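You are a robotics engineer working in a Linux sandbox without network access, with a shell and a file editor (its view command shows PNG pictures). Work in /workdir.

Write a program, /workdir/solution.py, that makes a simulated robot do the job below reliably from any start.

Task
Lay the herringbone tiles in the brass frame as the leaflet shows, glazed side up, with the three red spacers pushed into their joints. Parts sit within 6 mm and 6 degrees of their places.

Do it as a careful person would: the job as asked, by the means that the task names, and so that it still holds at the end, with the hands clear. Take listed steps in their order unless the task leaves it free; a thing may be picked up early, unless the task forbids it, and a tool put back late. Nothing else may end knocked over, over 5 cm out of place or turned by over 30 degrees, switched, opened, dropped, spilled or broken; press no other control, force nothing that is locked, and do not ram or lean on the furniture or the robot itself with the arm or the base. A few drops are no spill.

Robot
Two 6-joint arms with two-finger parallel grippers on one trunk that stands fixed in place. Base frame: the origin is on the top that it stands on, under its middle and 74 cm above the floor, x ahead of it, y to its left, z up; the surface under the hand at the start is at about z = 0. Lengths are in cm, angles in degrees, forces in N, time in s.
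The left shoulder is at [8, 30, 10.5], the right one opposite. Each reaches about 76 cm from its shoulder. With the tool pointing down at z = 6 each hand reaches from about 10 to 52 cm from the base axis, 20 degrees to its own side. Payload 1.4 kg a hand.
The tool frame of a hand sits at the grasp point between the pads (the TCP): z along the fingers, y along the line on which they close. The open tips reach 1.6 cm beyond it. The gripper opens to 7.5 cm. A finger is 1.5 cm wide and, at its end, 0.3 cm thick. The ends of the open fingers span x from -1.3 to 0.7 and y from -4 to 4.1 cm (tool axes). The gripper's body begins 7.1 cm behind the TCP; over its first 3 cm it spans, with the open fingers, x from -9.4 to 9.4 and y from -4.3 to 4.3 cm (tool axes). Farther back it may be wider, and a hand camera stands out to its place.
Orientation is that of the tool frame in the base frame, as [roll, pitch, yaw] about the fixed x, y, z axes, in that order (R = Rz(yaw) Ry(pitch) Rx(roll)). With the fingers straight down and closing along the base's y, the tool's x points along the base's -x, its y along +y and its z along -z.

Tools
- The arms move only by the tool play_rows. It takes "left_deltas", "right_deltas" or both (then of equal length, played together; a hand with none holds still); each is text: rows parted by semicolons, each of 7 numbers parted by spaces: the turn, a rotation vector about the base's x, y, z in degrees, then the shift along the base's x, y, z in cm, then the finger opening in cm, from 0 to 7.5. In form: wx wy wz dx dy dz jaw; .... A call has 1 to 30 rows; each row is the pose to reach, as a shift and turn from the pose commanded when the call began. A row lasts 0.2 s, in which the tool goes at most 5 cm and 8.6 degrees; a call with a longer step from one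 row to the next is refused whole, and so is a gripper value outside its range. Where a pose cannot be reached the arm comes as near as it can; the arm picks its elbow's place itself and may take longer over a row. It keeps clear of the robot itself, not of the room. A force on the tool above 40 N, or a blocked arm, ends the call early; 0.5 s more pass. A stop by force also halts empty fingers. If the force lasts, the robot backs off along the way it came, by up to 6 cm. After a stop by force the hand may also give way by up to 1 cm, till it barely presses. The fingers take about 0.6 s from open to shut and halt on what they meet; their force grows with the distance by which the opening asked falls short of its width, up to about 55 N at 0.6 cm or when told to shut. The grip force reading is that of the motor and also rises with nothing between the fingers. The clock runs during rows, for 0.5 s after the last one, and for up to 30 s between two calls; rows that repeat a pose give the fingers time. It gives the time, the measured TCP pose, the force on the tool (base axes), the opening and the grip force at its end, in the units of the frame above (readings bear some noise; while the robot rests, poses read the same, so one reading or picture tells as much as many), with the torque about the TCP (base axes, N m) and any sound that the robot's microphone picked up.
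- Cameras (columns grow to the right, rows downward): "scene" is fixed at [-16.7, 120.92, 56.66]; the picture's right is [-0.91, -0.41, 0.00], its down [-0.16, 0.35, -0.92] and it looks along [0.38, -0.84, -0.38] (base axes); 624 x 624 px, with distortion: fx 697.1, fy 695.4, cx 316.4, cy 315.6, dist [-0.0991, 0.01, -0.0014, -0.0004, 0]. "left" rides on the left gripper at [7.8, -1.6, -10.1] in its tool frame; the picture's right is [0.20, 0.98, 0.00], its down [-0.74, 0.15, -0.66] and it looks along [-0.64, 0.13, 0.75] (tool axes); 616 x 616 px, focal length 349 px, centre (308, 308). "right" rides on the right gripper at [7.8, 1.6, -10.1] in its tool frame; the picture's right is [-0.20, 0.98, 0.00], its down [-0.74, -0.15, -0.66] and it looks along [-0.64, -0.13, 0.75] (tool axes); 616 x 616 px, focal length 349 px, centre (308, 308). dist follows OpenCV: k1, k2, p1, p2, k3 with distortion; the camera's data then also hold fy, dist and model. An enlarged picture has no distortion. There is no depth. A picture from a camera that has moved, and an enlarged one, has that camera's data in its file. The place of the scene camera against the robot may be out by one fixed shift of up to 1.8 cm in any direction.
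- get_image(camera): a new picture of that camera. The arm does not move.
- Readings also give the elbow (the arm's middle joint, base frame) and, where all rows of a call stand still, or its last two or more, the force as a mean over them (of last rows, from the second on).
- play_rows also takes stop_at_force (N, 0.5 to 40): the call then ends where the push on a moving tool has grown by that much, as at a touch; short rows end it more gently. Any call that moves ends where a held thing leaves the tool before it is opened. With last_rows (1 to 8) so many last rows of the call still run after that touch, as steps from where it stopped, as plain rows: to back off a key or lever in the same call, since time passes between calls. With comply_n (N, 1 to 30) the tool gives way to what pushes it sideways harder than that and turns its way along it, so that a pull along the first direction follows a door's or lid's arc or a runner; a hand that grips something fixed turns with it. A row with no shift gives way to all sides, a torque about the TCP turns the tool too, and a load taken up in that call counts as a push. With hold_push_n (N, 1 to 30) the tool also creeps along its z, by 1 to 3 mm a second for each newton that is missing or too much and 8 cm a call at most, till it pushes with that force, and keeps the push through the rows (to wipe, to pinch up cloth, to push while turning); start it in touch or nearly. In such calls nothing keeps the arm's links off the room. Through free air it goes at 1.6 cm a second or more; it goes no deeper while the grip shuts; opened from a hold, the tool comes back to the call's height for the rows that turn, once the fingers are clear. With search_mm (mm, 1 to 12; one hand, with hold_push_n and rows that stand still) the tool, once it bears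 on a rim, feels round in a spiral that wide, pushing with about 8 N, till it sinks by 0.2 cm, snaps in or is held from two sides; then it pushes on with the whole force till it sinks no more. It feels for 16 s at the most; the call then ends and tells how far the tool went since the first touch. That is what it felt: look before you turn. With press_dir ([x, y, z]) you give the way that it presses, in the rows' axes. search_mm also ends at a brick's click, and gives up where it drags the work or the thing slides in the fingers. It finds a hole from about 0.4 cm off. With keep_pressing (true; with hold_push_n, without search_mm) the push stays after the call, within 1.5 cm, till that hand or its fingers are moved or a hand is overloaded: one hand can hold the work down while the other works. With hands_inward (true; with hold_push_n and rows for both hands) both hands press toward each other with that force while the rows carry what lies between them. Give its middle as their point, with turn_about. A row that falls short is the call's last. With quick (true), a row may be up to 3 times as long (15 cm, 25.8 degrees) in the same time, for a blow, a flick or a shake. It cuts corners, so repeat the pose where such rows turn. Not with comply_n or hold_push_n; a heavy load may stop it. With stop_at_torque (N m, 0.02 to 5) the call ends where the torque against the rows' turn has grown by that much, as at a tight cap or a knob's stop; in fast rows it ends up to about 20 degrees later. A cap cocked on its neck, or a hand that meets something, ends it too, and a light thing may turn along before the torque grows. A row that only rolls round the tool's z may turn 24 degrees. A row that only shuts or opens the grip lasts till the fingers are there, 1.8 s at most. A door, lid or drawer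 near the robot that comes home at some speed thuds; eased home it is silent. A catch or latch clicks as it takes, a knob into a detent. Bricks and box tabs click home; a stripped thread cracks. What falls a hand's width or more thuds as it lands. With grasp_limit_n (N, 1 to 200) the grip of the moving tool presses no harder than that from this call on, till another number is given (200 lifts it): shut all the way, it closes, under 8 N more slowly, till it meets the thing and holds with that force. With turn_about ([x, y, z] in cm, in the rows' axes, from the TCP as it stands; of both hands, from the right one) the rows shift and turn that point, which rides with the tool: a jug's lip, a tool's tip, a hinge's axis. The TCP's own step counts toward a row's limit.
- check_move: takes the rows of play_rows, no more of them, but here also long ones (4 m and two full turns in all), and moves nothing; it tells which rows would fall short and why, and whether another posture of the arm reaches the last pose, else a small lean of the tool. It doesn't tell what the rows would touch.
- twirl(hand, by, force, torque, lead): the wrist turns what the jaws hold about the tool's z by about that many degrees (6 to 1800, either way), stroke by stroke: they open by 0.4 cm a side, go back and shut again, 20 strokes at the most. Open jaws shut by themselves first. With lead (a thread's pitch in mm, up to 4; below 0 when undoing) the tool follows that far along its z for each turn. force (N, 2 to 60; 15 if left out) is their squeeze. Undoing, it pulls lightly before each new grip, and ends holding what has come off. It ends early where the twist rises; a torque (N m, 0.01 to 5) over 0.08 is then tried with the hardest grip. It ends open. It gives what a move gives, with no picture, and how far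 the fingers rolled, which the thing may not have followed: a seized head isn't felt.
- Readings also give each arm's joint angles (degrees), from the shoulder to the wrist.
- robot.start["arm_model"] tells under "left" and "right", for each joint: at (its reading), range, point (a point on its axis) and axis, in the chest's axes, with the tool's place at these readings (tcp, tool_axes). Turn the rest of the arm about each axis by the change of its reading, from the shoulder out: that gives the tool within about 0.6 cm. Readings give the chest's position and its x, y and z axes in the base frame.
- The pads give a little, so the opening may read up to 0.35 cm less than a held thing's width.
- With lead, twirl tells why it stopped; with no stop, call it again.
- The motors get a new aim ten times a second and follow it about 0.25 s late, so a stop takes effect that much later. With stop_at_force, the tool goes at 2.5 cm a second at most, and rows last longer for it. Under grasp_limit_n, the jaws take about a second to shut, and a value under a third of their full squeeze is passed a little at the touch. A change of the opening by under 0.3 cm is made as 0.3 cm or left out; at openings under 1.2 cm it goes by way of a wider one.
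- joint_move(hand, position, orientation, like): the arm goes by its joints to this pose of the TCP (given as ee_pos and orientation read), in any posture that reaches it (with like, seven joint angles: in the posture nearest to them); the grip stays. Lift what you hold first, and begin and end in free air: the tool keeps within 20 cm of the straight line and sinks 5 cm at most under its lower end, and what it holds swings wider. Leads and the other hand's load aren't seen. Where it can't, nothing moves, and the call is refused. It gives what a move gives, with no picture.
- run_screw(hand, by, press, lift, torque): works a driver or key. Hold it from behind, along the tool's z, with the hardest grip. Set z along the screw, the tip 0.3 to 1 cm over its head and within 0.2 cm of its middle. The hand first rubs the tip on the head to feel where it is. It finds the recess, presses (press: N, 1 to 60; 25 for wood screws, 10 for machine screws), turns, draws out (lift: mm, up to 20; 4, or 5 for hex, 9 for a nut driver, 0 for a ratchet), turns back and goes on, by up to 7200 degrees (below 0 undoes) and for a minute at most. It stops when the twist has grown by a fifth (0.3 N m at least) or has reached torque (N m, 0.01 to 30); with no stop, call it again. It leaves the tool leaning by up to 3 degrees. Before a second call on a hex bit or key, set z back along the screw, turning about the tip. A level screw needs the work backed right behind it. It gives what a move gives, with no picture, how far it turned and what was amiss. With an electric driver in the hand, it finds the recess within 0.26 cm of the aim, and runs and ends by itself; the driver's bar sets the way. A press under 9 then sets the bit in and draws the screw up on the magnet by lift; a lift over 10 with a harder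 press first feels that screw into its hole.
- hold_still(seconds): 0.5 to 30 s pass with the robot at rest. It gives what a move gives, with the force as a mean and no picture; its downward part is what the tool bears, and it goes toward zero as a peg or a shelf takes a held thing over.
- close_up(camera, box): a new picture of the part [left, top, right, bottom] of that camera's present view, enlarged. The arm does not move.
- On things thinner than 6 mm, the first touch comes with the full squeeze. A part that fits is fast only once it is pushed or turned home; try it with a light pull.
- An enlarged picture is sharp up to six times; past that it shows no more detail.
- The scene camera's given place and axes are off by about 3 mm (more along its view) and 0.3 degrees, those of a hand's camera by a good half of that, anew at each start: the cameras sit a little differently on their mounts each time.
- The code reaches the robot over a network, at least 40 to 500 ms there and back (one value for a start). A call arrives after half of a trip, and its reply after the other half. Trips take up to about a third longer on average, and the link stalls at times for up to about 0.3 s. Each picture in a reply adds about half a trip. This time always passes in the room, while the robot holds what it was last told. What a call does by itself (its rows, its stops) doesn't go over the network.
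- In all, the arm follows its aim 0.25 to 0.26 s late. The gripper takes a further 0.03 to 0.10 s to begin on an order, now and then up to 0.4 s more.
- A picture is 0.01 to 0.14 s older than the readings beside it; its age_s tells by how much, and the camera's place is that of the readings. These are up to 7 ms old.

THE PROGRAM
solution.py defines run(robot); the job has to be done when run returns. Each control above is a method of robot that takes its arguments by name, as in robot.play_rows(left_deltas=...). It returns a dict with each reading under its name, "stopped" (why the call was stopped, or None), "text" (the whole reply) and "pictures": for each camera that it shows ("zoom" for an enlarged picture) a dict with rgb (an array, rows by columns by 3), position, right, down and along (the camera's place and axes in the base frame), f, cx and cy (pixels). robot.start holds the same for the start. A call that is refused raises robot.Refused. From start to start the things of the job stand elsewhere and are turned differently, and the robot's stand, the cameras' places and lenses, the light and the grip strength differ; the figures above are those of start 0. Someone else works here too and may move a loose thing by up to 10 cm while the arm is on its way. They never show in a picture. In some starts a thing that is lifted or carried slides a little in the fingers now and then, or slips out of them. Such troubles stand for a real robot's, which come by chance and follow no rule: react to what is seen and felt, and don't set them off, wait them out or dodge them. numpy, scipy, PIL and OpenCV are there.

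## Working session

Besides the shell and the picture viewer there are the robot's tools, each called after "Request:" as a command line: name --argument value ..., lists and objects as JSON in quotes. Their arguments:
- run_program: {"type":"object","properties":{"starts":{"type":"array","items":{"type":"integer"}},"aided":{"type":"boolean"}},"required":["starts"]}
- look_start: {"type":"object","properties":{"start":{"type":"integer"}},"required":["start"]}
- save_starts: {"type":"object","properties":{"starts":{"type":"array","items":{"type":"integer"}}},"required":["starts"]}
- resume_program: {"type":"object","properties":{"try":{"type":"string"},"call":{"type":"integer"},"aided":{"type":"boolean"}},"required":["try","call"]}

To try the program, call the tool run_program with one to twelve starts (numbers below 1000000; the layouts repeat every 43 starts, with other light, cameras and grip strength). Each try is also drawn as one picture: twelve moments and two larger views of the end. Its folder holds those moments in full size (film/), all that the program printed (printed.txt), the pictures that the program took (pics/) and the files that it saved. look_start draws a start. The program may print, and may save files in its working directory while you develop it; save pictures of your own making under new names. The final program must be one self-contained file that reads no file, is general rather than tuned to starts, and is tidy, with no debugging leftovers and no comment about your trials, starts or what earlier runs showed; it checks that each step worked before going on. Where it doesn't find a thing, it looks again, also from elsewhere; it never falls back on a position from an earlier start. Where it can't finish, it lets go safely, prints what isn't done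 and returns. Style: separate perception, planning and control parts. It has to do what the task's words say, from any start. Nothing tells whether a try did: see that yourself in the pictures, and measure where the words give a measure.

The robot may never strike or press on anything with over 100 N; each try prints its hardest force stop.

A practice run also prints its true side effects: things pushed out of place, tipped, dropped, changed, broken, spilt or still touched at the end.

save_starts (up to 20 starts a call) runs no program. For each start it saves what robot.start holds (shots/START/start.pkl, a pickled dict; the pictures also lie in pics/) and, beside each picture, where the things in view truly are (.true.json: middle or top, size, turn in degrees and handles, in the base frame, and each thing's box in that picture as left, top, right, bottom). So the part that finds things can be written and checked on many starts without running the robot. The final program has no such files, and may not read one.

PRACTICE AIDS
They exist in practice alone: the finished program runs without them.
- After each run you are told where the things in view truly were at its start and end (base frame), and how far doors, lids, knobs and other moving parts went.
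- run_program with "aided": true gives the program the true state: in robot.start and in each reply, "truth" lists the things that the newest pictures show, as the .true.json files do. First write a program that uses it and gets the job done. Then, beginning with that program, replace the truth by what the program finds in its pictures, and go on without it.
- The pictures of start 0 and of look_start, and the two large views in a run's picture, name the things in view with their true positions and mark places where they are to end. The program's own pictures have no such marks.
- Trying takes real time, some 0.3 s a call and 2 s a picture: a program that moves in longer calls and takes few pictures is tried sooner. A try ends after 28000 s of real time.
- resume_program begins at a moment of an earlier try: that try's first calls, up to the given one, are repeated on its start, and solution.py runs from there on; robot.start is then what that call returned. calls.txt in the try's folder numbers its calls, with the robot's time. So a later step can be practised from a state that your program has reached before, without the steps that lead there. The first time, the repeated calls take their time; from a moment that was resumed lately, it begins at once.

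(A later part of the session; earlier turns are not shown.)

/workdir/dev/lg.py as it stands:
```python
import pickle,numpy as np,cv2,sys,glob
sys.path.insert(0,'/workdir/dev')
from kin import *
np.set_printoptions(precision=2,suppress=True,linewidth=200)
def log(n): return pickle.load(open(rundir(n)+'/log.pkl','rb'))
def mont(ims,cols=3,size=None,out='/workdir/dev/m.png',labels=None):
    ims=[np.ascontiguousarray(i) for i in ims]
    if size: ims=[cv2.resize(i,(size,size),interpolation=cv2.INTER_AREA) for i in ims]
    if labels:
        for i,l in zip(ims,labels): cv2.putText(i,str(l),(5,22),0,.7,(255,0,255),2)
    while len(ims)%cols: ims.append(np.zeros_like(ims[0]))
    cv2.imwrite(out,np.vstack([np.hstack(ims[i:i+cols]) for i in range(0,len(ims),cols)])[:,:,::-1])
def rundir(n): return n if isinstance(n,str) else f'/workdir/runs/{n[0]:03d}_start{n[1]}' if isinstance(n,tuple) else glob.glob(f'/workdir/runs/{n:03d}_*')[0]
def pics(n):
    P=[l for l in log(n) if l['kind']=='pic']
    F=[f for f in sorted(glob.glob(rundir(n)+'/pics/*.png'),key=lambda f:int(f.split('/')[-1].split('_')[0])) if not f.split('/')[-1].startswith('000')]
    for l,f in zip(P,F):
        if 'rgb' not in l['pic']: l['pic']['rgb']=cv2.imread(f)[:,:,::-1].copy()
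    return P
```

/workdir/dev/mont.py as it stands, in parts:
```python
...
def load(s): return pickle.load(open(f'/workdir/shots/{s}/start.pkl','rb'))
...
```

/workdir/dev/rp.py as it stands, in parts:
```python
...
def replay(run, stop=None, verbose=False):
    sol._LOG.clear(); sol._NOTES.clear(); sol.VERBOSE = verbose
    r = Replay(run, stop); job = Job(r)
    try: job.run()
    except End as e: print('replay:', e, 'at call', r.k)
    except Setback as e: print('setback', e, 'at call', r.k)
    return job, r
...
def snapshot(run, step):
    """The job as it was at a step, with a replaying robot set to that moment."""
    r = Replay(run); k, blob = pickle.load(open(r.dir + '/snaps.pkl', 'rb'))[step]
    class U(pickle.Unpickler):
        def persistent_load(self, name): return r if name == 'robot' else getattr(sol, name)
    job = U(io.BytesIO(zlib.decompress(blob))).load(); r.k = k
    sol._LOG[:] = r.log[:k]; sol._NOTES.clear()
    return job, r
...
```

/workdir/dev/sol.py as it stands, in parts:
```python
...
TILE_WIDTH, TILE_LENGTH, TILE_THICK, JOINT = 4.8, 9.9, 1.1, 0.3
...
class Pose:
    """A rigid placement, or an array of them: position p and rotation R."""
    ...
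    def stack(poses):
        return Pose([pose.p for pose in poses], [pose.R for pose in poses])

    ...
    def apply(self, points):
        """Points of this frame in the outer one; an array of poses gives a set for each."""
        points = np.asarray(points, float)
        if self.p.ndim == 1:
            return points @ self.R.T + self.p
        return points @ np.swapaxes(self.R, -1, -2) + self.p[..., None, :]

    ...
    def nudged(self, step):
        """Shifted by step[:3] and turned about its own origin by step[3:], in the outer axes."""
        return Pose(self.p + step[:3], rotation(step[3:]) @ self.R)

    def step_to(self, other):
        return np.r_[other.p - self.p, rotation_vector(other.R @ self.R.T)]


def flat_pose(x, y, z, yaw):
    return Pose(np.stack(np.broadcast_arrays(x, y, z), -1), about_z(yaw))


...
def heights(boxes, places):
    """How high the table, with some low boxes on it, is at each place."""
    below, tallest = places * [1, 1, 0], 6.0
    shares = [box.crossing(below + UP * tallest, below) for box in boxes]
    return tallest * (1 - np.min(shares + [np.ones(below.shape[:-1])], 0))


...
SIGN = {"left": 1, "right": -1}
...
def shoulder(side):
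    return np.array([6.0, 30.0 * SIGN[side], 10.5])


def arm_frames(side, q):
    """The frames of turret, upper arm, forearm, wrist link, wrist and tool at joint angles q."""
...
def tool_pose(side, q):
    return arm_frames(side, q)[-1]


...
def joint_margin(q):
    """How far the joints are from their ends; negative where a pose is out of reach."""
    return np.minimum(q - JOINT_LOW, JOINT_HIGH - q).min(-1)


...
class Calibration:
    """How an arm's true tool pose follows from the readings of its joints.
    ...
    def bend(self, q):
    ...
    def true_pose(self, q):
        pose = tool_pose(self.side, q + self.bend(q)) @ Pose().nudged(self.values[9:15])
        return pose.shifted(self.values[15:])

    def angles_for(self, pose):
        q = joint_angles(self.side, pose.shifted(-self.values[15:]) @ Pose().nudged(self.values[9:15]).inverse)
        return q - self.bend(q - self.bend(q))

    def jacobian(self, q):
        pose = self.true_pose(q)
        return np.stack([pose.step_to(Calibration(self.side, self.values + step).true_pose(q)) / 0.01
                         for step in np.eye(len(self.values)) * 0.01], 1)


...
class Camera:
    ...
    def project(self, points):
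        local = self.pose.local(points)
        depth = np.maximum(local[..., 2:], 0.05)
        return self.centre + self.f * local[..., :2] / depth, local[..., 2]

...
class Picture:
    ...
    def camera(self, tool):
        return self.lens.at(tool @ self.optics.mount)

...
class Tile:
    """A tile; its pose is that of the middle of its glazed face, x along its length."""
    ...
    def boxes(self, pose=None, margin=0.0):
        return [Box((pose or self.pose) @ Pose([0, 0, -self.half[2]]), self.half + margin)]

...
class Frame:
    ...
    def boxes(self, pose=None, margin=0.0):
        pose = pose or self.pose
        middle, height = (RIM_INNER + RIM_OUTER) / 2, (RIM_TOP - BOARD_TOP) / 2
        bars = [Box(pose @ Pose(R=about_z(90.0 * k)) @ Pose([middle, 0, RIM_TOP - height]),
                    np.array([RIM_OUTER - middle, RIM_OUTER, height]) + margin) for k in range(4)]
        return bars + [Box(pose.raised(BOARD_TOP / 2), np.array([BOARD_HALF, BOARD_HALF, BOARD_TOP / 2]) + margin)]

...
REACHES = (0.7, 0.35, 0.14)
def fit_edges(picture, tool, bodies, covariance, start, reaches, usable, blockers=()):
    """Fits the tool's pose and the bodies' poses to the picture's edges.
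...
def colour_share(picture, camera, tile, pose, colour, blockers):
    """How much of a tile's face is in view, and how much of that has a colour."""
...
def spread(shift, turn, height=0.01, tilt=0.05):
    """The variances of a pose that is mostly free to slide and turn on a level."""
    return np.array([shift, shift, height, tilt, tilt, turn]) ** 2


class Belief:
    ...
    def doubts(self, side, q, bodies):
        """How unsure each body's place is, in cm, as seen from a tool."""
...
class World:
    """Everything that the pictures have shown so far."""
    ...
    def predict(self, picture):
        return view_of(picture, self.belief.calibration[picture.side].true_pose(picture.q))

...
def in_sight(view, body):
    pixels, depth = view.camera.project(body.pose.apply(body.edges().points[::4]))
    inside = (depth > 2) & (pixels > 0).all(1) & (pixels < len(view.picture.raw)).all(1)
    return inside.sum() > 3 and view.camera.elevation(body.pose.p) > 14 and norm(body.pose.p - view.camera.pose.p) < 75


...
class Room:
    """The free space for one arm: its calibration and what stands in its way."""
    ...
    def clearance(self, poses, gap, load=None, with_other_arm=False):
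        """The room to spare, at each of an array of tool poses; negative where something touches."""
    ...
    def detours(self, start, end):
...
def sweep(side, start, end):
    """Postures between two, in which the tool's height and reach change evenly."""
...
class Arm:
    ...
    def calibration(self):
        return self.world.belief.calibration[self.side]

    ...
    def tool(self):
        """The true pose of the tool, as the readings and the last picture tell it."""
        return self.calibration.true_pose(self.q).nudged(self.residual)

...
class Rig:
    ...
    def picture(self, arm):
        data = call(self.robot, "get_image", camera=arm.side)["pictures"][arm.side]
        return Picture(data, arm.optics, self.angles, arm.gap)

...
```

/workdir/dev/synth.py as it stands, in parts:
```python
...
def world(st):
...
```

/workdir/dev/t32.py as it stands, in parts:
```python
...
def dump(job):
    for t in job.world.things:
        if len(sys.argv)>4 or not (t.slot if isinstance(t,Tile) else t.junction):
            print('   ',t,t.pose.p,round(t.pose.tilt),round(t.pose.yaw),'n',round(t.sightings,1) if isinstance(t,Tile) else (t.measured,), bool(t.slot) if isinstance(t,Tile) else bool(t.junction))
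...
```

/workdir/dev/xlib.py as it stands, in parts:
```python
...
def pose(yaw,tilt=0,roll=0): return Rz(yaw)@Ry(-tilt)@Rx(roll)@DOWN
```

```bash
cd /workdir/dev; cat > t33.py <<'EOF'
"""run start step: verbose digest of each picture."""
import sys
from rp import *
run,st,step=map(int,sys.argv[1:4])
np.set_printoptions(precision=2,suppress=True,linewidth=200)
job,r=snapshot((run,st),step); w=job.world
od=World.digest; oj=Tile.judge; ofr=sol.find_rest; ofit=World.fit
ims=[]
def dg(self,picture,held=None):
    g=self.predict(picture); bodies=self.belief.bodies
    print('PIC',r.k,picture.side,'q',picture.q, 'cal',self.belief.calibration[picture.side].values[:6])
    print('  doubts',[(str(b)[:12] if b is not self.frame else 'frame',b.pose.p.round(1),round(d,2)) for b,d in zip(bodies,self.belief.doubts(picture.side,picture.q,bodies)) if in_sight(g,b)])
    im=np.ascontiguousarray(picture.raw[:,:,:3].clip(0,255).astype(np.uint8)).copy()
    def draw(v,col):
        for t in self.tiles:
            if in_sight(v,t):
                px=v.camera.project(t.pose.apply(np.array([[1,1,0],[1,-1,0],[-1,-1,0],[-1,1,0]])*t.half))[0]
                cv2.polylines(im,[np.round(px*8).astype(np.int32)],True,col,1,cv2.LINE_AA,3)
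    draw(g,(255,0,0))
    v,seen=od(self,picture,held)
    draw(v,(0,255,0)); ims.append(im)
    print('  -> step',g.tool.step_to(v.tool),[(str(s),s.pose.p) for s in seen if s is not self.frame])
    return v,seen
def jd(self,support,picture,camera,pose,blockers):
    v=oj(self,support,picture,camera,pose,blockers)
    print('     judge',self,pose.p,round(pose.tilt,1),'share %.2f'%support.share,support.sides,np.round(colour_share(picture,camera,self,pose,self.colour,blockers),2),v)
    return v
def fr(view,tile,*a):
    p=ofr(view,tile,*a); print('     rest',tile,tile.pose.p,'->',p and (p.p,round(p.tilt,1))); return p
World.digest=dg; Tile.judge=jd; sol.find_rest=fr
for k in range(int(sys.argv[4]) if sys.argv[4:] else 1):
    try: job.step()
    except End as e: print(e); break
    except Setback as e: print(e); break
ims=ims[:6]
while len(ims)%3: ims.append(ims[0]*0)
cv2.imwrite('m.png',np.vstack([np.hstack(ims[i:i+3]) for i in range(0,len(ims),3)])[:,:,::-1])
EOF
OMP_NUM_THREADS=1 python t33.py 19 7 11 | cut -c1-260
```

```text
PIC 310 right q [78.9  37.3  67.73 71.24 97.02 55.43] cal [ 0.31  0.4  -1.21 -0.44 -0.39  0.08]
  doubts [('long teal ti', array([28.1,  6.1,  1.1]), np.float64(0.22)), ('long teal ti', array([39. ,  4.5,  1.1]), np.float64(0.26)), ('long teal ti', array([12.5, 12. ,  1.1]), np.float64(0.19))]
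     judge long teal tile [28.05  6.15  1.09] 0.1 share 0.89 [12  9  3  0] [0.22 0.9 ] Verdict(agrees=np.True_, pinned=np.True_)
     judge long teal tile [39.02  4.51  1.09] 0.0 share 0.00 [0 0 0 0] [0. 0.] Verdict(agrees=np.False_, pinned=np.False_)
     judge long teal tile [12.59 11.94  1.12] 0.0 share 0.51 [12 13  0 14] [1. 1.] Verdict(agrees=np.False_, pinned=np.False_)
     judge long teal tile [28.06  6.15  1.1 ] 0.1 share 1.00 [12 13  3  0] [0.22 0.9 ] Verdict(agrees=np.True_, pinned=np.True_)
     judge long teal tile [12.79 12.03  1.1 ] 0.0 share 0.51 [ 5 17  6 11] [1. 1.] Verdict(agrees=np.False_, pinned=np.False_)
     judge long teal tile [12.4  11.87  1.74] 2.0 share 0.88 [12 19 16 20] [1. 1.] Verdict(agrees=np.True_, pinned=np.True_)
     judge long teal tile [12.4  11.87  1.75] 2.2 share 0.89 [12 19 17 20] [1. 1.] Verdict(agrees=np.True_, pinned=np.True_)
     judge long teal tile [12.4  11.87  1.76] 2.0 share 0.91 [12 20 17 20] [1. 1.] Verdict(agrees=np.True_, pinned=np.True_)
     judge long teal tile [12.4  11.87  1.75] 2.1 share 0.89 [12 19 17 20] [1. 1.] Verdict(agrees=np.True_, pinned=np.True_)
     judge long teal tile [12.4  11.87  1.76] 2.0 share 0.88 [12 19 16 20] [1. 1.] Verdict(agrees=np.True_, pinned=np.True_)
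     rest long teal tile [12.98 11.94  1.1 ] -> (array([12.4 , 11.87,  1.76]), np.float64(2.0))
     judge long teal tile [28.06  6.15  1.1 ] 0.1 share 1.00 [12 13  3  0] [0.22 0.9 ] Verdict(agrees=np.True_, pinned=np.True_)
     judge long teal tile [12.39 11.87  1.75] 2.0 share 0.91 [12 20 17 20] [1. 1.] Verdict(agrees=np.True_, pinned=np.True_)
  -> step [-0.08 -0.06 -0.24 -0.01  0.41 -0.03] [('long teal tile', array([28.06,  6.15,  1.1 ])), ('long teal tile', array([12.39, 11.87,  1.75])), ('spacer', array([15.74,  0.97,  0.76])), ('spacer', array([23.77, -2.56,  0.8 ])), ('spacer', array([29.3 ,  9
PIC 314 right q [74.41 41.56 59.26 79.4  90.45 63.21] cal [ 0.32  0.39 -1.21 -0.44 -0.4   0.09]
  doubts [('frame', array([ 35.2, -25. ,  -0. ]), np.float64(0.33)), ('long teal ti', array([28.1,  6.1,  1.1]), np.float64(0.21)), ('long teal ti', array([39. ,  4.5,  1.1]), np.float64(0.26)), ('long teal ti', array([12.5, 12. ,  1.1]), np.float64(0.2)), ('s
     judge long teal tile [28.08  6.16  1.1 ] 0.1 share 0.50 [12  5  0  0] [0.47 0.95] Verdict(agrees=np.False_, pinned=np.False_)
     judge long teal tile [39.05  4.52  1.09] 0.0 share 1.00 [0 5 0 0] [0. 0.] Verdict(agrees=False, pinned=False)
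     judge long teal tile [12.54 11.98  1.12] 0.0 share 0.00 [0 0 0 0] [1. 1.] Verdict(agrees=np.False_, pinned=np.False_)
     judge square teal tile [ 42.83 -17.38   2.36] 0.0 share 0.93 [ 4 19  6 10] [0.96 0.96] Verdict(agrees=np.True_, pinned=np.True_)
     judge long teal tile [12.42 11.85  1.79] 1.8 share 0.95 [10 20 12 19] [1. 1.] Verdict(agrees=np.True_, pinned=np.True_)
     judge square teal tile [ 42.83 -17.38   2.36] 0.0 share 0.93 [ 4 19  6 10] [0.96 0.96] Verdict(agrees=np.True_, pinned=np.True_)
     judge long teal tile [12.46 11.89  1.81] 1.8 share 0.92 [10 20 10 19] [1. 1.] Verdict(agrees=np.True_, pinned=np.True_)
  -> step [-0.14  0.03 -0.17 -0.49 -0.55  0.39] [('square teal tile', array([ 42.83, -17.38,   2.36])), ('long teal tile', array([12.46, 11.89,  1.81])), ('spacer', array([15.73,  0.97,  0.77])), ('spacer', array([23.91, -2.56,  0.8 ])), ('spacer', array([29.6
PIC 318 right q [ 77.81  21.42  85.22  48.98  72.49 -34.1 ] cal [ 0.33  0.39 -1.22 -0.42 -0.39  0.09]
  doubts [('long teal ti', array([12.5, 12. ,  1.1]), np.float64(0.2)), ('long teal ti', array([12.5, 11.9,  1.8]), np.float64(0.22))]
     judge long teal tile [12.54 11.98  1.12] 0.0 share 0.00 [0 0 0 0] [1. 1.] Verdict(agrees=np.False_, pinned=np.False_)
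     judge long teal tile [12.41 11.87  1.8 ] 1.2 share 1.00 [12 20 12 20] [1. 1.] Verdict(agrees=np.True_, pinned=np.True_)
     judge long teal tile [12.41 11.87  1.8 ] 1.2 share 1.00 [12 20 12 35] [1. 1.] Verdict(agrees=np.True_, pinned=np.True_)
  -> step [ 0.11  0.06 -0.06  0.12  0.02 -0.17] [('long teal tile', array([12.41, 11.87,  1.8 ]))]
the long teal tile doesn't show where it was
```

View /workdir/dev/m.png

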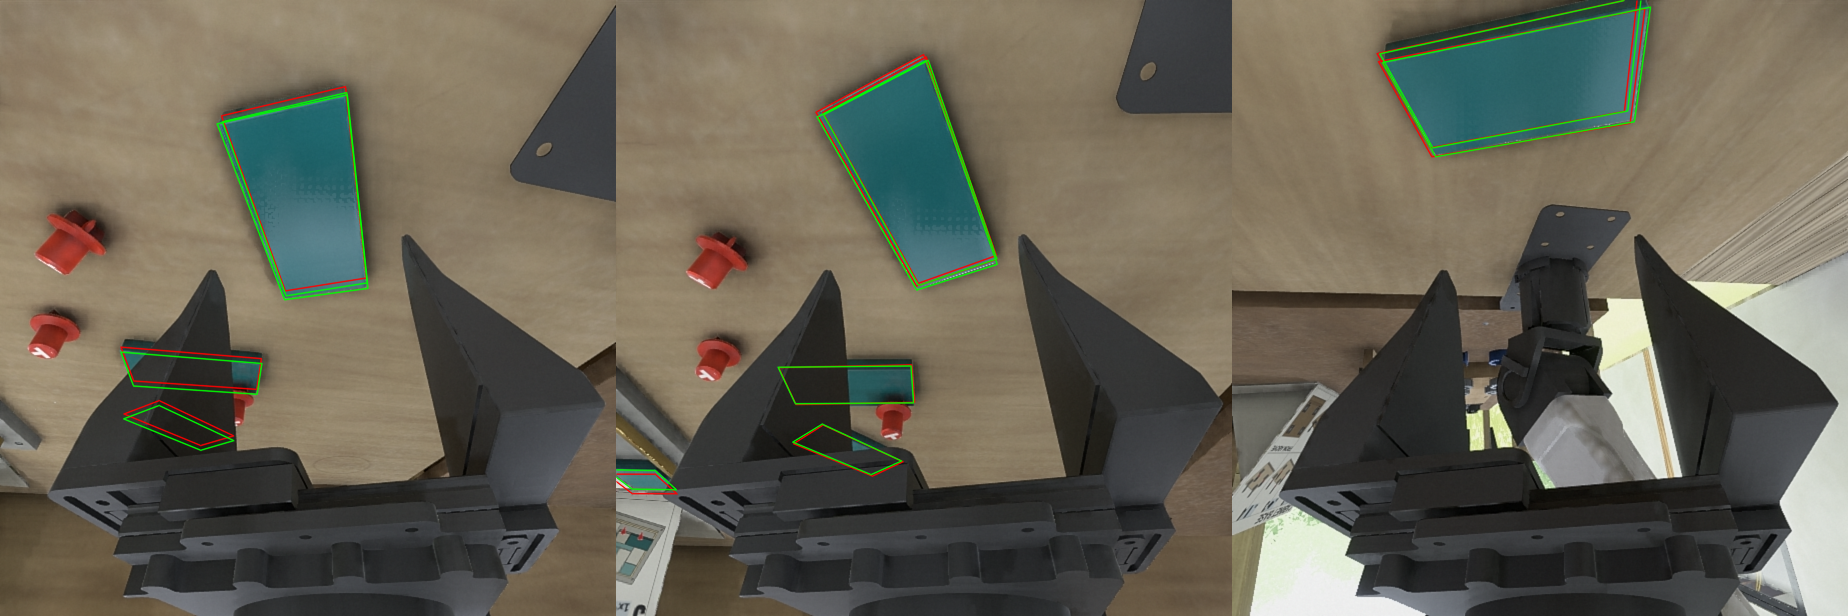

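```bash
cd /workdir/dev; sed -n '/^SIGN/,$p' ../src/p1_geometry.py | head -190; grep -n "true" rp.py hooks.py | head
```

```text
SIGN = {"left": 1, "right": -1}
JOINT_LOW = np.array([-148.0, -88.0, 24.0, -88.0, 2.0, -118.0])
JOINT_HIGH = np.array([112.0, 118.0, 175.0, 88.0, 178.0, 118.0])
UPPER_ARM, FOREARM, FOREARM_RISE, WRIST_LINK = 26.4, 24.5, 6.0, 7.4
WRIST_TO_TCP = np.array([4.4, 0.0, 16.625])
TIP = 1.6
WIDE_OPEN = 7.5
# Cross-sections of a finger in the tool's axes: z, least x, greatest x, thickness.
FINGER = np.array([(TIP, -0.45, 0.65, 0.25), (0.0, -1.4, 0.7, 0.55), (-2.0, -3.2, 0.75, 1.25),
                   (-4.0, -7.0, 0.85, 2.15), (-6.6, -9.2, 0.9, 2.25)])


def shoulder(side):
    return np.array([6.0, 30.0 * SIGN[side], 10.5])


def arm_frames(side, q):
    """The frames of turret, upper arm, forearm, wrist link, wrist and tool at joint angles q."""
    s, q = -SIGN[side], np.asarray(q, float)
    turret = Pose(shoulder(side), about_z(s * q[..., 0]))
    upper = turret @ Pose([2.0, 0, 0], about_y(q[..., 1]))
    fore = upper @ Pose([0, 0, UPPER_ARM], about_y(q[..., 2] - 90))
    link = fore @ Pose([FOREARM, 0, FOREARM_RISE], about_y(q[..., 3]))
    wrist = link @ Pose([WRIST_LINK, 0, 0], about_z(s * (90 - q[..., 4])) @ about_x(s * q[..., 5]))
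    tool = wrist @ Pose(R=about_y(90.0)) @ Pose(WRIST_TO_TCP)
    return turret, upper, fore, link, wrist, tool


def tool_pose(side, q):
    return arm_frames(side, q)[-1]


def joint_angles(side, pose):
    """The joint angles that give a tool pose; out of reach they lie beyond the joints' ends."""
    s = -SIGN[side]
    wrist = pose.p - pose.R @ WRIST_TO_TCP - shoulder(side)
    azimuth = heading(wrist)
    axes = about_z(-azimuth) @ pose.R
    y, z = axes[..., 1], axes[..., 2]
    pitch = np.arctan2(z[..., 0], z[..., 2]) % (2 * np.pi) - np.pi / 2
    swing = np.arcsin(np.clip(z[..., 1], -1, 1))
    sin, cos = np.sin(pitch), np.cos(pitch)
    roll = np.arctan2(sin * y[..., 0] + cos * y[..., 2],
                      np.cos(swing) * y[..., 1] - np.sin(swing) * (cos * y[..., 0] - sin * y[..., 2]))
    out = norm(wrist[..., :2]) - 2.0 - WRIST_LINK * cos
    high = wrist[..., 2] + WRIST_LINK * sin
    span, fore = np.hypot(out, high), np.hypot(FOREARM, FOREARM_RISE)
    inner = np.arccos(np.clip((UPPER_ARM ** 2 + fore ** 2 - span ** 2) / (2 * UPPER_ARM * fore), -1, 1))
    lift = np.arccos(np.clip((UPPER_ARM ** 2 + span ** 2 - fore ** 2) / (2 * UPPER_ARM * span), -1, 1))
    q2 = np.degrees(np.arctan2(out, high) - lift)
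    q3 = 180 - np.degrees(inner - np.arctan2(FOREARM_RISE, FOREARM))
    return np.stack([s * azimuth, q2, q3, np.degrees(pitch) - q2 - q3 + 90,
                     90 - s * np.degrees(swing), s * np.degrees(roll)], -1)


def joint_margin(q):
    """How far the joints are from their ends; negative where a pose is out of reach."""
    return np.minimum(q - JOINT_LOW, JOINT_HIGH - q).min(-1)


def hand_turn(yaw, lean=0.0):
    """Fingers down, the camera looking towards yaw; a positive lean points the fingers that way."""
    return about_z(yaw) @ about_y(-np.asarray(lean, float)) @ DOWN


def polar_pose(side, azimuth, radius, z, yaw, lean):
    """A tool pose about the arm's own axis; angles count outwards, the yaw from the azimuth."""
    s = SIGN[side]
    return Pose(shoulder(side) * [1, 1, 0] + about_z(s * azimuth) @ [radius, 0, z],
                hand_turn(s * (azimuth + yaw), lean))


def nominal_mount(side):
    """The hand camera's pose in the tool's axes, as built."""
    s = SIGN[side]
    along, right = unit(np.array([-0.643, 0.133 * s, 0.754])), np.array([0.203 * s, 0.979, 0.0])
    down = unit(np.cross(along, right))
    return Pose([7.8, -1.62 * s, -10.07], np.stack([np.cross(down, along), down, along], 1))


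def gripper_hulls(gap):
    """Corner points of convex pieces that make up the gripper, in the tool's axes."""
    hulls = []
    for s in (1, -1):
        rings = [grid([x0, x1], [s * gap / 2, s * (gap / 2 + thick)], [z]) for z, x0, x1, thick in FINGER]
        hulls += [np.vstack(pair) for pair in zip(rings, rings[1:])]
    return hulls + [grid([-9.4, 1.0], [-3.9, 3.9], [-6.5, -8.3]), grid([-8, -1], [-3.2, 3.2], [-8, -14])]


def arm_balls(side, q):
    """Centres and radii of balls that cover an arm from its turret to the gripper's motor."""
    turret, upper, fore, link, wrist, _ = arm_frames(side, q)
    parts = [(turret, [[0, 0, -6], [1, 0, -1]], 6.1),
             (upper, np.linspace([0, 0, 4], [0, 0, UPPER_ARM], 6), 4.2),
             (fore, np.linspace([4, 0, FOREARM_RISE], [FOREARM, 0, FOREARM_RISE], 6), 3.8),
             (link, [[3.5, 0, 3], [WRIST_LINK, 0, 6]], 4.2),
             (wrist, [[0, 0, 0], [3.5, 0, 0], [7, 0, 0]], 3.5)]
    centres = np.concatenate([frame.apply(points) for frame, points, _ in parts], axis=-2)
    return centres, np.concatenate([np.full(len(points), radius) for _, points, radius in parts])


class Calibration:
    """How an arm's true tool pose follows from the readings of its joints.

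    The values are the joints' offsets, the sag of three joints under the hand's weight,
    a misplacement of the hand on the wrist and one of the arm's foot.
    """
    SPREAD = np.r_[1.5, 1.5, 1.5, 3.0, 3.0, 3.5, [1.2] * 3, [0.3] * 3, [0.5] * 3, [0.15] * 3]

    def __init__(self, side, values=None):
        self.side = side
        self.values = np.zeros(len(self.SPREAD)) if values is None else values

    def bend(self, q):
        upper = np.radians(q[..., 1])
        fore = np.radians(q[..., 1] + q[..., 2] - 90 - 14)
        hand = np.radians(q[..., 1] + q[..., 2] + q[..., 3] - 90)
        lever4 = 14 * np.cos(hand)
        lever3 = lever4 + 25 * np.cos(fore)
        levers = np.stack([lever3 + UPPER_ARM * np.sin(upper), lever3, lever4], -1) / 30
        bend = np.broadcast_to(self.values[:6], q.shape).copy()
        bend[..., 1:4] += self.values[6:9] * levers
        return bend

    def true_pose(self, q):
        pose = tool_pose(self.side, q + self.bend(q)) @ Pose().nudged(self.values[9:15])
        return pose.shifted(self.values[15:])

    def angles_for(self, pose):
        q = joint_angles(self.side, pose.shifted(-self.values[15:]) @ Pose().nudged(self.values[9:15]).inverse)
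        return q - self.bend(q - self.bend(q))

    def jacobian(self, q):
        pose = self.true_pose(q)
        return np.stack([pose.step_to(Calibration(self.side, self.values + step).true_pose(q)) / 0.01
                         for step in np.eye(len(self.values)) * 0.01], 1)
```

```bash
cd /workdir/dev; cat > t34.py <<'EOF'
"""Collects free measurements of the tool's pose (against flat tiles and the frame) from a replay."""
import sys, pickle
from rp import *
run,st=map(int,sys.argv[1:3]); out=[]
od=World.digest
def dg(self,picture,held=None):
    v,seen=od(self,picture,held)
    if self.frame is None: return v,seen
    bodies=[b for b in seen if b is self.frame or isinstance(b,Tile)]
    bodies=[b for b in bodies if b is self.frame or b.pose.tilt<2.4]
    if bodies:
        keep=[b.pose for b in bodies]
        for b in bodies:
            if b is not self.frame: b.pose=flat_pose(*b.pose.p[:2],TILE_THICK+heights(self.board,b.pose.p),b.pose.yaw)
        cov=np.diag(np.r_[np.repeat([1.5,4.],3)**2,np.tile(spread(0.08,0.5,0.02,0.05),len(bodies))])
        bl=self.fixtures+(held.boxes(v.tool@held.pose,0.15) if held else [])
        f=fit_edges(picture,v.tool,bodies,cov,np.zeros(len(cov)),(0.8,0.5)+tuple(REACHES),picture.clear,bl)
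        if min(s.share for s in f.support)>0.6:
            t=v.tool.nudged(f.step[:6]); out.append((picture.side,picture.q.copy(),str(held),t.p,t.R,f.covariance[:6,:6],len(sol._LOG),self.surveyed,self.frame in bodies))
        for b,p in zip(bodies,keep): b.pose=p
    return v,seen
World.digest=dg
job,r=replay((run,st))
pickle.dump((out,{s:job.world.belief.calibration[s].values for s in SIGN},[(l[0],{k:v for k,v in l[2].items() if 'joint' in k}) for l in r.log]),open(f'/tmp/cal_{run}_{st}.pkl','wb')); print(len(out))
EOF
export OMP_NUM_THREADS=1; (python t34.py 19 7; python t34.py 19 36) & (python t34.py 19 1; python t34.py 19 10); wait
```

```text
Done: the ten tiles are laid and the three spacers are in their joints.
154
Done: the ten tiles are laid and the three spacers are in their joints.
190
Done: the ten tiles are laid and the three spacers are in their joints.
144
Not done: the teal tile at row 0.5, column 3.5; the spacer at row 1, column 1; the spacer at row 2, column 2; the spacer at row 3, column 3. Last trouble: there is no way to take the square teal tile.
180
```

```bash
cd /workdir/dev; cat > t35.py <<'EOF'
"""Which extra terms explain the free measurements?"""
import sys, pickle
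from sol import *
np.set_printoptions(precision=2,suppress=True,linewidth=200)
def feats(side,q,cal):
    """Columns: change of the tool pose (6) per unit of each term."""
    fr=arm_frames(side,q+cal.bend(q)); tool=fr[-1]
    def twist(point,axis): return np.r_[np.radians(np.cross(axis,tool.p-point)),axis]
    J=np.stack([tool.step_to(tool_pose(side,q+cal.bend(q)+e*0.01))/0.01 for e in np.eye(6)],1)
    F={}
    F['foot']=np.stack([twist(shoulder(side)*[1,1,0],a) for a in np.eye(3)[:2]],1)
    F['gain']=J*np.radians(q-[0,25,90,60,90,0])
    F['sin']=np.hstack([J*np.sin(np.radians(q)),J*np.cos(np.radians(q))])
    F['sin2']=np.hstack([J*np.sin(2*np.radians(q)),J*np.cos(2*np.radians(q))])
    F['axes']=np.stack([twist(f.p,f.R[:,k]) for f in fr[:5] for k in range(3)],1)
    F['len']=np.stack([np.r_[f.R[:,k],0,0,0]*0.3 for f in fr[:5] for k in range(3)],1)
    for j in range(6):
        F['sin_j%d'%(j+1)]=F['sin'][:,[j,j+6]]
    return F
for name in sys.argv[1:]:
    out,vals,_=pickle.load(open(f'/tmp/cal_{name}.pkl','rb'))
    for side in SIGN:
        cal=Calibration(side,vals[side]); rows=[o for o in out if o[0]==side and o[2]=='None']
        Y=[];W=[];B=[];FF=[]
        for _,q,held,p,R,C,k,sv,fr in rows:
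            Y.append(cal.true_pose(q).step_to(Pose(p,R))); W.append(np.linalg.cholesky(np.linalg.inv(C+np.diag(np.repeat([.08,.2],3)**2))).T)
            B.append(cal.jacobian(q)*Calibration.SPREAD); FF.append(feats(side,q,cal))
        def fit(keys):
            A=np.vstack([w@np.hstack([b]+[f[k] for k in keys]) for w,b,f in zip(W,B,FF)]); y=np.concatenate([w@v for w,v in zip(W,Y)])
            wt=np.ones(len(y))
            for _ in range(6):
                x=np.linalg.solve(A.T@(A*wt[:,None])+np.eye(A.shape[1]),A.T@(wt*y)); e=(y-A@x).reshape(-1,6); s=(e**2).sum(1); wt=np.repeat(1/(1+s/12),6)
            return (12*np.log(1+s/12)).sum()+x@x,x[len(Calibration.SPREAD):],s
        base=fit([]); print(name,side,len(rows),'base %.0f'%base[0],' '.join('%s %.0f'%(k,fit([k])[0]) for k in FF[0]))
        print('      foot',fit(['foot'])[1],'gain',fit(['gain'])[1], 'all %.0f'%fit(['foot','gain','sin','sin2','axes','len'])[0])
EOF
OMP_NUM_THREADS=1 python t35.py 19_7 19_1 19_10 19_36
```

```text
19_7 left 23 base 83 foot 61 gain 82 sin 80 sin2 73 axes 79 len 80 sin_j1 83 sin_j2 83 sin_j3 83 sin_j4 83 sin_j5 83 sin_j6 82
      foot [-0.12 -0.75] gain [ 0.04 -0.38  0.08  0.08  0.02 -0.  ] all 46
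19_7 right 92 base 636 foot 254 gain 618 sin 607 sin2 593 axes 627 len 621 sin_j1 634 sin_j2 629 sin_j3 633 sin_j4 626 sin_j5 633 sin_j6 635
      foot [ 0.05 -1.28] gain [-0.04 -0.06  0.28  0.68 -0.43 -0.03] all 198
19_1 left 71 base 628 foot 281 gain 619 sin 612 sin2 601 axes 606 len 616 sin_j1 625 sin_j2 626 sin_j3 621 sin_j4 628 sin_j5 626 sin_j6 628
      foot [ 0.21 -1.34] gain [-0.02  0.26  0.33  0.21 -0.6   0.01] all 246
19_1 right 16 base 49 foot 38 gain 41 sin 36 sin2 31 axes 46 len 45 sin_j1 49 sin_j2 46 sin_j3 44 sin_j4 49 sin_j5 41 sin_j6 47
      foot [-0.13 -0.28] gain [ 0.01  0.26  0.05  0.06 -1.06 -0.01] all 17
19_10 left 106 base 761 foot 525 gain 718 sin 698 sin2 683 axes 730 len 742 sin_j1 739 sin_j2 756 sin_j3 761 sin_j4 750 sin_j5 738 sin_j6 758
      foot [ 0.12 -1.2 ] gain [ 0.28  0.24 -0.07 -0.33  1.32  0.02] all 413
19_10 right 20 base 60 foot 41 gain 53 sin 52 sin2 50 axes 49 len 58 sin_j1 57 sin_j2 59 sin_j3 59 sin_j4 60 sin_j5 56 sin_j6 57
      foot [ 0.37 -0.59] gain [ 0.14 -0.04  0.05 -0.24 -0.86 -0.12] all 19
19_36 left 71 base 411 foot 230 gain 402 sin 393 sin2 388 axes 379 len 399 sin_j1 409 sin_j2 409 sin_j3 403 sin_j4 405 sin_j5 408 sin_j6 410
      foot [ 0.2  -0.87] gain [ 0.04  0.48  0.16  0.31 -0.42  0.02] all 187
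19_36 right 11 base 39 foot 26 gain 34 sin 31 sin2 27 axes 33 len 29 sin_j1 32 sin_j2 38 sin_j3 39 sin_j4 39 sin_j5 39 sin_j6 38
      foot [-0.  -0.7] gain [ 0.31 -0.25  0.03  0.47  0.05  0.05] all 11
```

```bash
cd /workdir/dev; sed -i "s/    F\['gain'\]=/    F['shift']=np.eye(6)[:,:3]*0.6\n    F['gain']=/" t35.py; cat >> t35.py <<'EOF'
        print('      +foot:',' '.join('%s %.0f'%(k,fit(['foot',k])[0]) for k in FF[0] if k!='foot'), fit(['foot','shift'])[1])
EOF
OMP_NUM_THREADS=1 python t35.py 19_7 19_1 19_10 19_36 | grep -a "+foot"; cp -r ../src ../src_v17; grep -n "values\[" ../src/*.py | grep -v "p1_geometry"; sed -n '/^class Pose/,/^class Box/p' ../src/p1_geometry.py
```

```text
      +foot: shift 60 gain 59 sin 55 sin2 54 axes 60 len 60 sin_j1 61 sin_j2 58 sin_j3 61 sin_j4 61 sin_j5 61 sin_j6 60 [-0.13 -0.77  0.24 -0.06  0.07]
      +foot: shift 251 gain 233 sin 221 sin2 218 axes 240 len 235 sin_j1 245 sin_j2 251 sin_j3 243 sin_j4 253 sin_j5 247 sin_j6 252 [ 0.05 -1.28  0.38 -0.11  0.05]
      +foot: shift 278 gain 271 sin 268 sin2 267 axes 268 len 274 sin_j1 281 sin_j2 278 sin_j3 276 sin_j4 281 sin_j5 276 sin_j6 281 [ 0.21 -1.35  0.35  0.09 -0.29]
      +foot: shift 37 gain 30 sin 28 sin2 25 axes 33 len 34 sin_j1 38 sin_j2 38 sin_j3 36 sin_j4 37 sin_j5 31 sin_j6 36 [-0.13 -0.29  0.03 -0.1  -0.43]
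      +foot: shift 521 gain 501 sin 488 sin2 468 axes 497 len 511 sin_j1 508 sin_j2 525 sin_j3 521 sin_j4 517 sin_j5 524 sin_j6 524 [ 0.12 -1.2   0.32 -0.04  0.43]
      +foot: shift 40 gain 36 sin 34 sin2 33 axes 29 len 39 sin_j1 39 sin_j2 41 sin_j3 40 sin_j4 41 sin_j5 38 sin_j6 39 [ 0.37 -0.6   0.15 -0.05 -0.38]
      +foot: shift 228 gain 219 sin 214 sin2 212 axes 216 len 222 sin_j1 229 sin_j2 229 sin_j3 226 sin_j4 228 sin_j5 224 sin_j6 227 [ 0.2  -0.88  0.24  0.05 -0.22]
      +foot: shift 25 gain 23 sin 19 sin2 17 axes 22 len 21 sin_j1 20 sin_j2 25 sin_j3 26 sin_j4 26 sin_j5 26 sin_j6 26 [-0.01 -0.74  0.26 -0.07  0.13]
../src/p2_pictures.py:214:    before, at, after = (values[rows, np.clip(index + k, 0, values.shape[1] - 1)] for k in (-1, 0, 1))
../src/p2_pictures.py:355:    edge = Edge(*(values[visible] for values in edge))
../src/p2_pictures.py:356:    pixels, normals, tangent, span = (values[visible] for values in (pixels, normals, tangent, span))
class Pose:
    """A rigid placement, or an array of them: position p and rotation R."""

    def __init__(self, p=(0.0, 0.0, 0.0), R=np.eye(3)):
        self.p, self.R = np.array(p, float), np.array(R, float)
        if self.p.shape[:-1] != self.R.shape[:-2]:
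            shape = np.broadcast_shapes(self.p.shape[:-1], self.R.shape[:-2])
            self.p = np.broadcast_to(self.p, shape + (3,))
            self.R = np.broadcast_to(self.R, shape + (3, 3))

    def __matmul__(self, other):
        return Pose(self.p + (self.R @ other.p[..., None])[..., 0], self.R @ other.R)

    def __getitem__(self, index):
        return Pose(self.p[index], self.R[index])

    def __len__(self):
        return len(self.p)

    @staticmethod
    def stack(poses):
        return Pose([pose.p for pose in poses], [pose.R for pose in poses])

    @property
    def inverse(self):
        back = np.swapaxes(self.R, -1, -2)
        return Pose(-(back @ self.p[..., None])[..., 0], back)

    @property
    def yaw(self):
        return heading(self.R[..., :, 0])

    @property
    def tilt(self):
        return np.degrees(np.arccos(np.clip(self.R[..., 2, 2], -1, 1)))

    def apply(self, points):
        """Points of this frame in the outer one; an array of poses gives a set for each."""
        points = np.asarray(points, float)
        if self.p.ndim == 1:
            return points @ self.R.T + self.p
        return points @ np.swapaxes(self.R, -1, -2) + self.p[..., None, :]

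    def local(self, points):
        return (np.asarray(points, float) - self.p) @ self.R

    def shifted(self, shift):
        return Pose(self.p + shift, self.R)

    def raised(self, height):
        return self.shifted(UP * height)

    def nudged(self, step):
        """Shifted by step[:3] and turned about its own origin by step[3:], in the outer axes."""
        return Pose(self.p + step[:3], rotation(step[3:]) @ self.R)

    def step_to(self, other):
        return np.r_[other.p - self.p, rotation_vector(other.R @ self.R.T)]


def flat_pose(x, y, z, yaw):
    return Pose(np.stack(np.broadcast_arrays(x, y, z), -1), about_z(yaw))


def cell_pose(row, column, z, yaw):
    """A place of the pattern, in the frame's axes."""
    return flat_pose((2 - row) * PITCH, (2 - column) * PITCH, z, yaw)


class Box:
```

```bash
cd /workdir/dev; cat ../src/p6_clearance.py
```

```text
# ======================================================================================
# Planning: keeping clear, ways and viewpoints
# ======================================================================================

ROBOT_BOXES = [Box(Pose([-1.0, 0, 20]), (5.8, 5.0, 20))] + [
    Box(Pose([4.6, 30.0 * sign, 3.0]), (5.0, 10.6, 3.0)) for sign in SIGN.values()]
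LEAST_JOINT_MARGIN = 2.5
HOVER = 4.5


@lru_cache
def gripper_probes(side, gap):
    """Points on the gripper and its camera, in the tool's axes, and the room that each needs."""
    points = []
    for z in (TIP, 1.3, 1.0, 0.6, 0.1, -0.6, -1.4, -2.4, -3.6, -5.0, -6.6):
        low, high, thick = (np.interp(-z, -FINGER[:, 0], FINGER[:, k]) for k in (1, 2, 3))
        sides = [gap / 2 + thick] + [gap / 2] * (z > -1)
        points.append(grid(np.linspace(low, high, 4 if z > -3 else 6), sides + [-y for y in sides], [z]))
    points.append(grid(np.linspace(-9.4, 1.2, 6), np.linspace(-4.3, 4.3, 5), [-7.1, -10.1]))
    points.append(nominal_mount(side).apply(grid([-2.1, 0, 2.1], [-2.1, 0, 2.1], [0, -2.4])))
    points = np.vstack(points)
    return points, np.interp(-points[:, 2], [-1.0, 0, 3, 7], [0.12, 0.15, 0.4, 0.7])


class Room:
    """The free space for one arm: its calibration and what stands in its way."""

    def __init__(self, side, world, angles, without=()):
        self.side, self.calibration = side, world.belief.calibration[side]
        self.boxes = world.obstacles(without) + ROBOT_BOXES
        self.failures = [pose for name, pose in world.failures if name == side]
        other = next(name for name in SIGN if name != side)
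        hand = Box(tool_pose(other, angles[other]) @ Pose([0.3, 0, -6.0]), (10.5, 5.0, 8.0))
        self.other_arm = [hand] + [Box(Pose(centre), [0.8 * radius] * 3)
                                   for centre, radius in zip(*arm_balls(other, angles[other]))]

    def margin(self, poses):
        return joint_margin(self.calibration.angles_for(poses))

    def bad_record(self, poses):
        """A cost for tool poses like those from which a step has failed before."""
        return sum(3.0 * (norm(poses.p - failed.p) < 2) * (np.abs(poses.R - failed.R).max((-1, -2)) < 0.25)
                   for failed in self.failures)

    def clearance(self, poses, gap, load=None, with_other_arm=False):
        """The room to spare, at each of an array of tool poses; negative where something touches."""
        probes, needs = gripper_probes(self.side, gap)
        centres, radii = arm_balls(self.side, self.calibration.angles_for(poses))
        hand = poses.apply(probes)
        folded = (norm(hand[:, -80:, None] - centres[:, None, :8]) - radii[:8]).min((1, 2))
        points = np.concatenate([hand, centres[:, 4:]] + ([] if load is None else [poses.apply(load)]), 1)
        needs = np.r_[needs, radii[4:] + 0.5, np.zeros(points.shape[1] - len(needs) - len(radii) + 4)]
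        spare = np.minimum((points[..., 2] - needs).min(1), folded + 0.5)
        low, high = (points - needs[:, None]).min(1), (points + needs[:, None]).max(1)
        for box in self.boxes + self.other_arm * with_other_arm:
            corners = box.corners
            near = ((low < corners.max(0) + 3) & (high > corners.min(0) - 3)).all(1)
            if near.any():
                spare[near] = np.minimum(spare[near], (box.distance(points[near]) - needs).min(1))
        return np.minimum(spare, 3.0)

    def column_clearance(self, pose, gap):
        """The room to spare on the way straight down to a pose."""
        return self.clearance(pose.shifted(UP * np.array([[0], [0.7], [1.5], [3], [HOVER]])), gap).min()

    def route(self, start, goal, gap, load=None):
        """Joint readings along a clear way from a posture to a tool pose, or None.

        The way keeps well clear of everything, save near its ends if these are in tight places.
        """
        end = self.calibration.angles_for(goal)
        ends = self.calibration.true_pose(np.array([start, end]))
        tight = self.clearance(ends, gap, load, True) - 0.15
        if joint_margin(end) < 0.5 or tight[1] < -0.45:
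            return None
        best = (-np.inf, None)
        for stops in self.detours(start, end):
            way = np.vstack([sweep(self.side, a, b) for a, b in zip(stops, stops[1:])])
            poses = self.calibration.true_pose(way)
            spare = self.clearance(poses, gap, load, True)
            wanted = (tight + 0.15 * norm(poses.p[:, None] - ends.p)).min(1)
            surplus = (spare - np.minimum(wanted, 1.2)).min()
            if surplus >= 0:
                return way
            if surplus > best[0] and (spare > np.minimum(wanted - 0.15, 0)).all():
                best = (surplus, way)
        return best[1]

    def detours(self, start, end):
        def lifted(q, height):
            higher = joint_angles(self.side, tool_pose(self.side, q).raised(height))
            return np.clip(higher, JOINT_LOW + 1, JOINT_HIGH - 1)

        def tucked(q, radius=24):
            return np.r_[q[0], folded(radius, 16, 10), q[5]]

        def folded(radius, height, lean):
            angles = joint_angles(self.side, polar_pose(self.side, 0, radius, height, 0, lean))
            return np.clip(angles, JOINT_LOW + 1, JOINT_HIGH - 1)[1:5]

        yield [start, end]
        for first, last in ((3, 0), (0, 3), (3, 3), (7, 7)):
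            yield [start, lifted(start, first), lifted(end, last), end]
        for height, radius in ((0, 24), (3, 24), (3, 32), (3, 17)):
            up, over = lifted(start, height), lifted(end, height)
            yield [start, up, tucked(start, radius), over, end]
            yield [start, up, tucked(end, radius), over, end]
            yield [start, up, tucked(start, radius), tucked(end, radius), over, end]
        middle = (start + end) / 2
        for radius, height, lean, turn in grid([24, 32, 16, 40], [12, 20], [0, 25], [0, -25, 25]):
            between = np.r_[min(middle[0] + turn, JOINT_HIGH[0]), folded(radius, height, lean), middle[5]]
            yield [start, lifted(start, 2), between, lifted(end, 2), end]


def sweep(side, start, end):
    """Postures between two, in which the tool's height and reach change evenly."""
    first, last = tool_pose(side, start), tool_pose(side, end)
    count = int(max(np.abs(end - start).max() / 3, norm(last.p - first.p) / 1.5)) + 1
    share = np.linspace(0, 1, count + 1)[1:, None]
    plain = start + share * (end - start)
    turret = about_z(-SIGN[side] * np.r_[start[0], plain[:, 0]])
    a, b = (first.p - shoulder(side)) @ turret[0], (last.p - shoulder(side)) @ turret[-1]
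    places = shoulder(side) + (turret[1:] @ (a + share * (b - a))[..., None])[..., 0]
    even = joint_angles(side, Pose(places, tool_pose(side, plain).R))
    return even if joint_margin(even).min() > 0.5 and np.abs(even - plain).max() < 40 else plain


@lru_cache
def open_view(side):
    """A hand's camera in the tool's axes, and where its picture shows past the open fingers."""
    camera, mask = Camera(nominal_mount(side), 35.0, (31, 31)), np.zeros((62, 62), np.uint8)
    for hull in gripper_hulls(WIDE_OPEN):
        fill_hull(mask, camera, hull)
    mask[[0, 1, -2, -1]], mask[:, [0, 1, -2, -1]] = 1, 1
    return camera, (mask == 0).astype(np.uint8)


def viewpoints(rooms, points, avoid=(), favourite=None):
    """Arms and tool poses, best first, from which points show; avoid lists camera places tried."""
    middle, options = points.mean(0), []
    for side, room in rooms.items():
        ahead, z, yaw, lean = grid([-22, -14, -8, -3, 1, 4, 7], [6.5, 10, 14], np.arange(-105, 106, 35), [0, 15, 30]).T
        turned = heading(middle - shoulder(side)) + yaw
        places = middle + about_z(turned)[:, :, 0] * ahead[:, None] + UP * (z + 0.1 * lean)[:, None]
        poses = Pose(places, hand_turn(turned, lean))
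        camera, shown = open_view(side)
        pixels, depth = camera.project(poses.inverse.apply(points))
        eyes = (poses @ camera.pose).p
        cost = (norm(eyes - middle) / 10 + np.maximum(angle_between(eyes - middle, UP) - 30, 0) / 14 + np.abs(yaw) / 200
                + 4 * (1 - (sample(shown, pixels, 0) * (depth > 3)).mean(1)) + 0.8 * (side != favourite)
                + room.bad_record(poses)
                + sum(3 * np.exp(-(angle_between(eyes - middle, eye - middle) / 25) ** 2) for eye in avoid))
        options += [(cost[k], side, poses[k], eyes[k]) for k in np.flatnonzero(room.margin(poses) > 5)]
    for _, side, pose, eye in sorted(options, key=lambda option: option[0]):
        tall = [box for box in rooms[side].boxes if box.corners[:, 2].max() > 6]
        if (not any(box.hides(eye, points).mean() > 0.3 for box in tall)
                and rooms[side].clearance(Pose.stack([pose]), WIDE_OPEN)[0] > 1.5):
            yield side, pose
```

```bash
cd /workdir/dev; cat > t36.py <<'EOF'
from rp import *
np.set_printoptions(precision=2,suppress=True,linewidth=200)
job,r=snapshot((19,10),17)
oroute=Room.route
def route(self,start,goal,gap,load=None):
    w=oroute(self,start,goal,gap,load)
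    end=self.calibration.angles_for(goal); ends=self.calibration.true_pose(np.array([start,end]))
    print(self.side,start,end,ends.p,'tight',self.clearance(ends,gap,load,True)-.15,'margin',joint_margin(end),w is not None)
    if w is None:
        for k,stops in enumerate(self.detours(start,end)):
            way = np.vstack([sweep(self.side, a, b) for a, b in zip(stops, stops[1:])]); poses=self.calibration.true_pose(way); sp=self.clearance(poses,gap,load,True)
            if k<20: print(k,sp.min().round(2),poses.p[sp.argmin()],sp.argmin(),len(sp))
    return w
Room.route=route
try: job.step()
except BaseException as e: print(repr(e))
EOF
OMP_NUM_THREADS=1 python t36.py
```

```text
left [32.96 35.89 67.37 76.93 89.89  3.26] [  81.99   46.98   53.44   74.65  100.06 -102.63] [[ 37.16  10.03   8.09]
 [ 20.76 -16.5    6.69]] tight [ 2.85 -0.54] margin 13.349057842895306 False
0 -0.39 [ 20.76 -16.5    6.69] 35 36
1 -0.39 [ 20.76 -16.5    6.69] 38 40
2 -0.9 [ 20.75 -16.5    9.68] 36 41
3 -0.9 [ 20.75 -16.5    9.68] 38 43
4 -3.27 [ 21.34 -19.91   9.28] 43 54
5 -0.39 [ 20.76 -16.5    6.69] 50 52
6 -0.63 [14.58  2.92 16.53] 36 56
7 -0.63 [14.58  2.92 16.53] 50 70
8 -0.9 [ 20.75 -16.5    9.68] 53 58
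9 -0.9 [ 20.75 -16.5    9.68] 58 63
10 -0.9 [ 20.75 -16.5    9.68] 73 78
11 -0.9 [ 20.75 -16.5    9.68] 47 52
12 -0.9 [ 20.75 -16.5    9.68] 52 57
13 -0.9 [ 20.75 -16.5    9.68] 61 66
14 -0.9 [ 20.75 -16.5    9.68] 58 63
15 -1.21 [14.01  7.63 15.99] 40 67
16 -1.21 [14.01  7.63 15.99] 60 87
17 -0.73 [ 20.76 -16.5    8.69] 38 41
18 -0.73 [ 20.76 -16.5    8.69] 45 48
19 -2.01 [12.68  6.29 11.95] 19 41
Setback('no clear way for the left arm')
```

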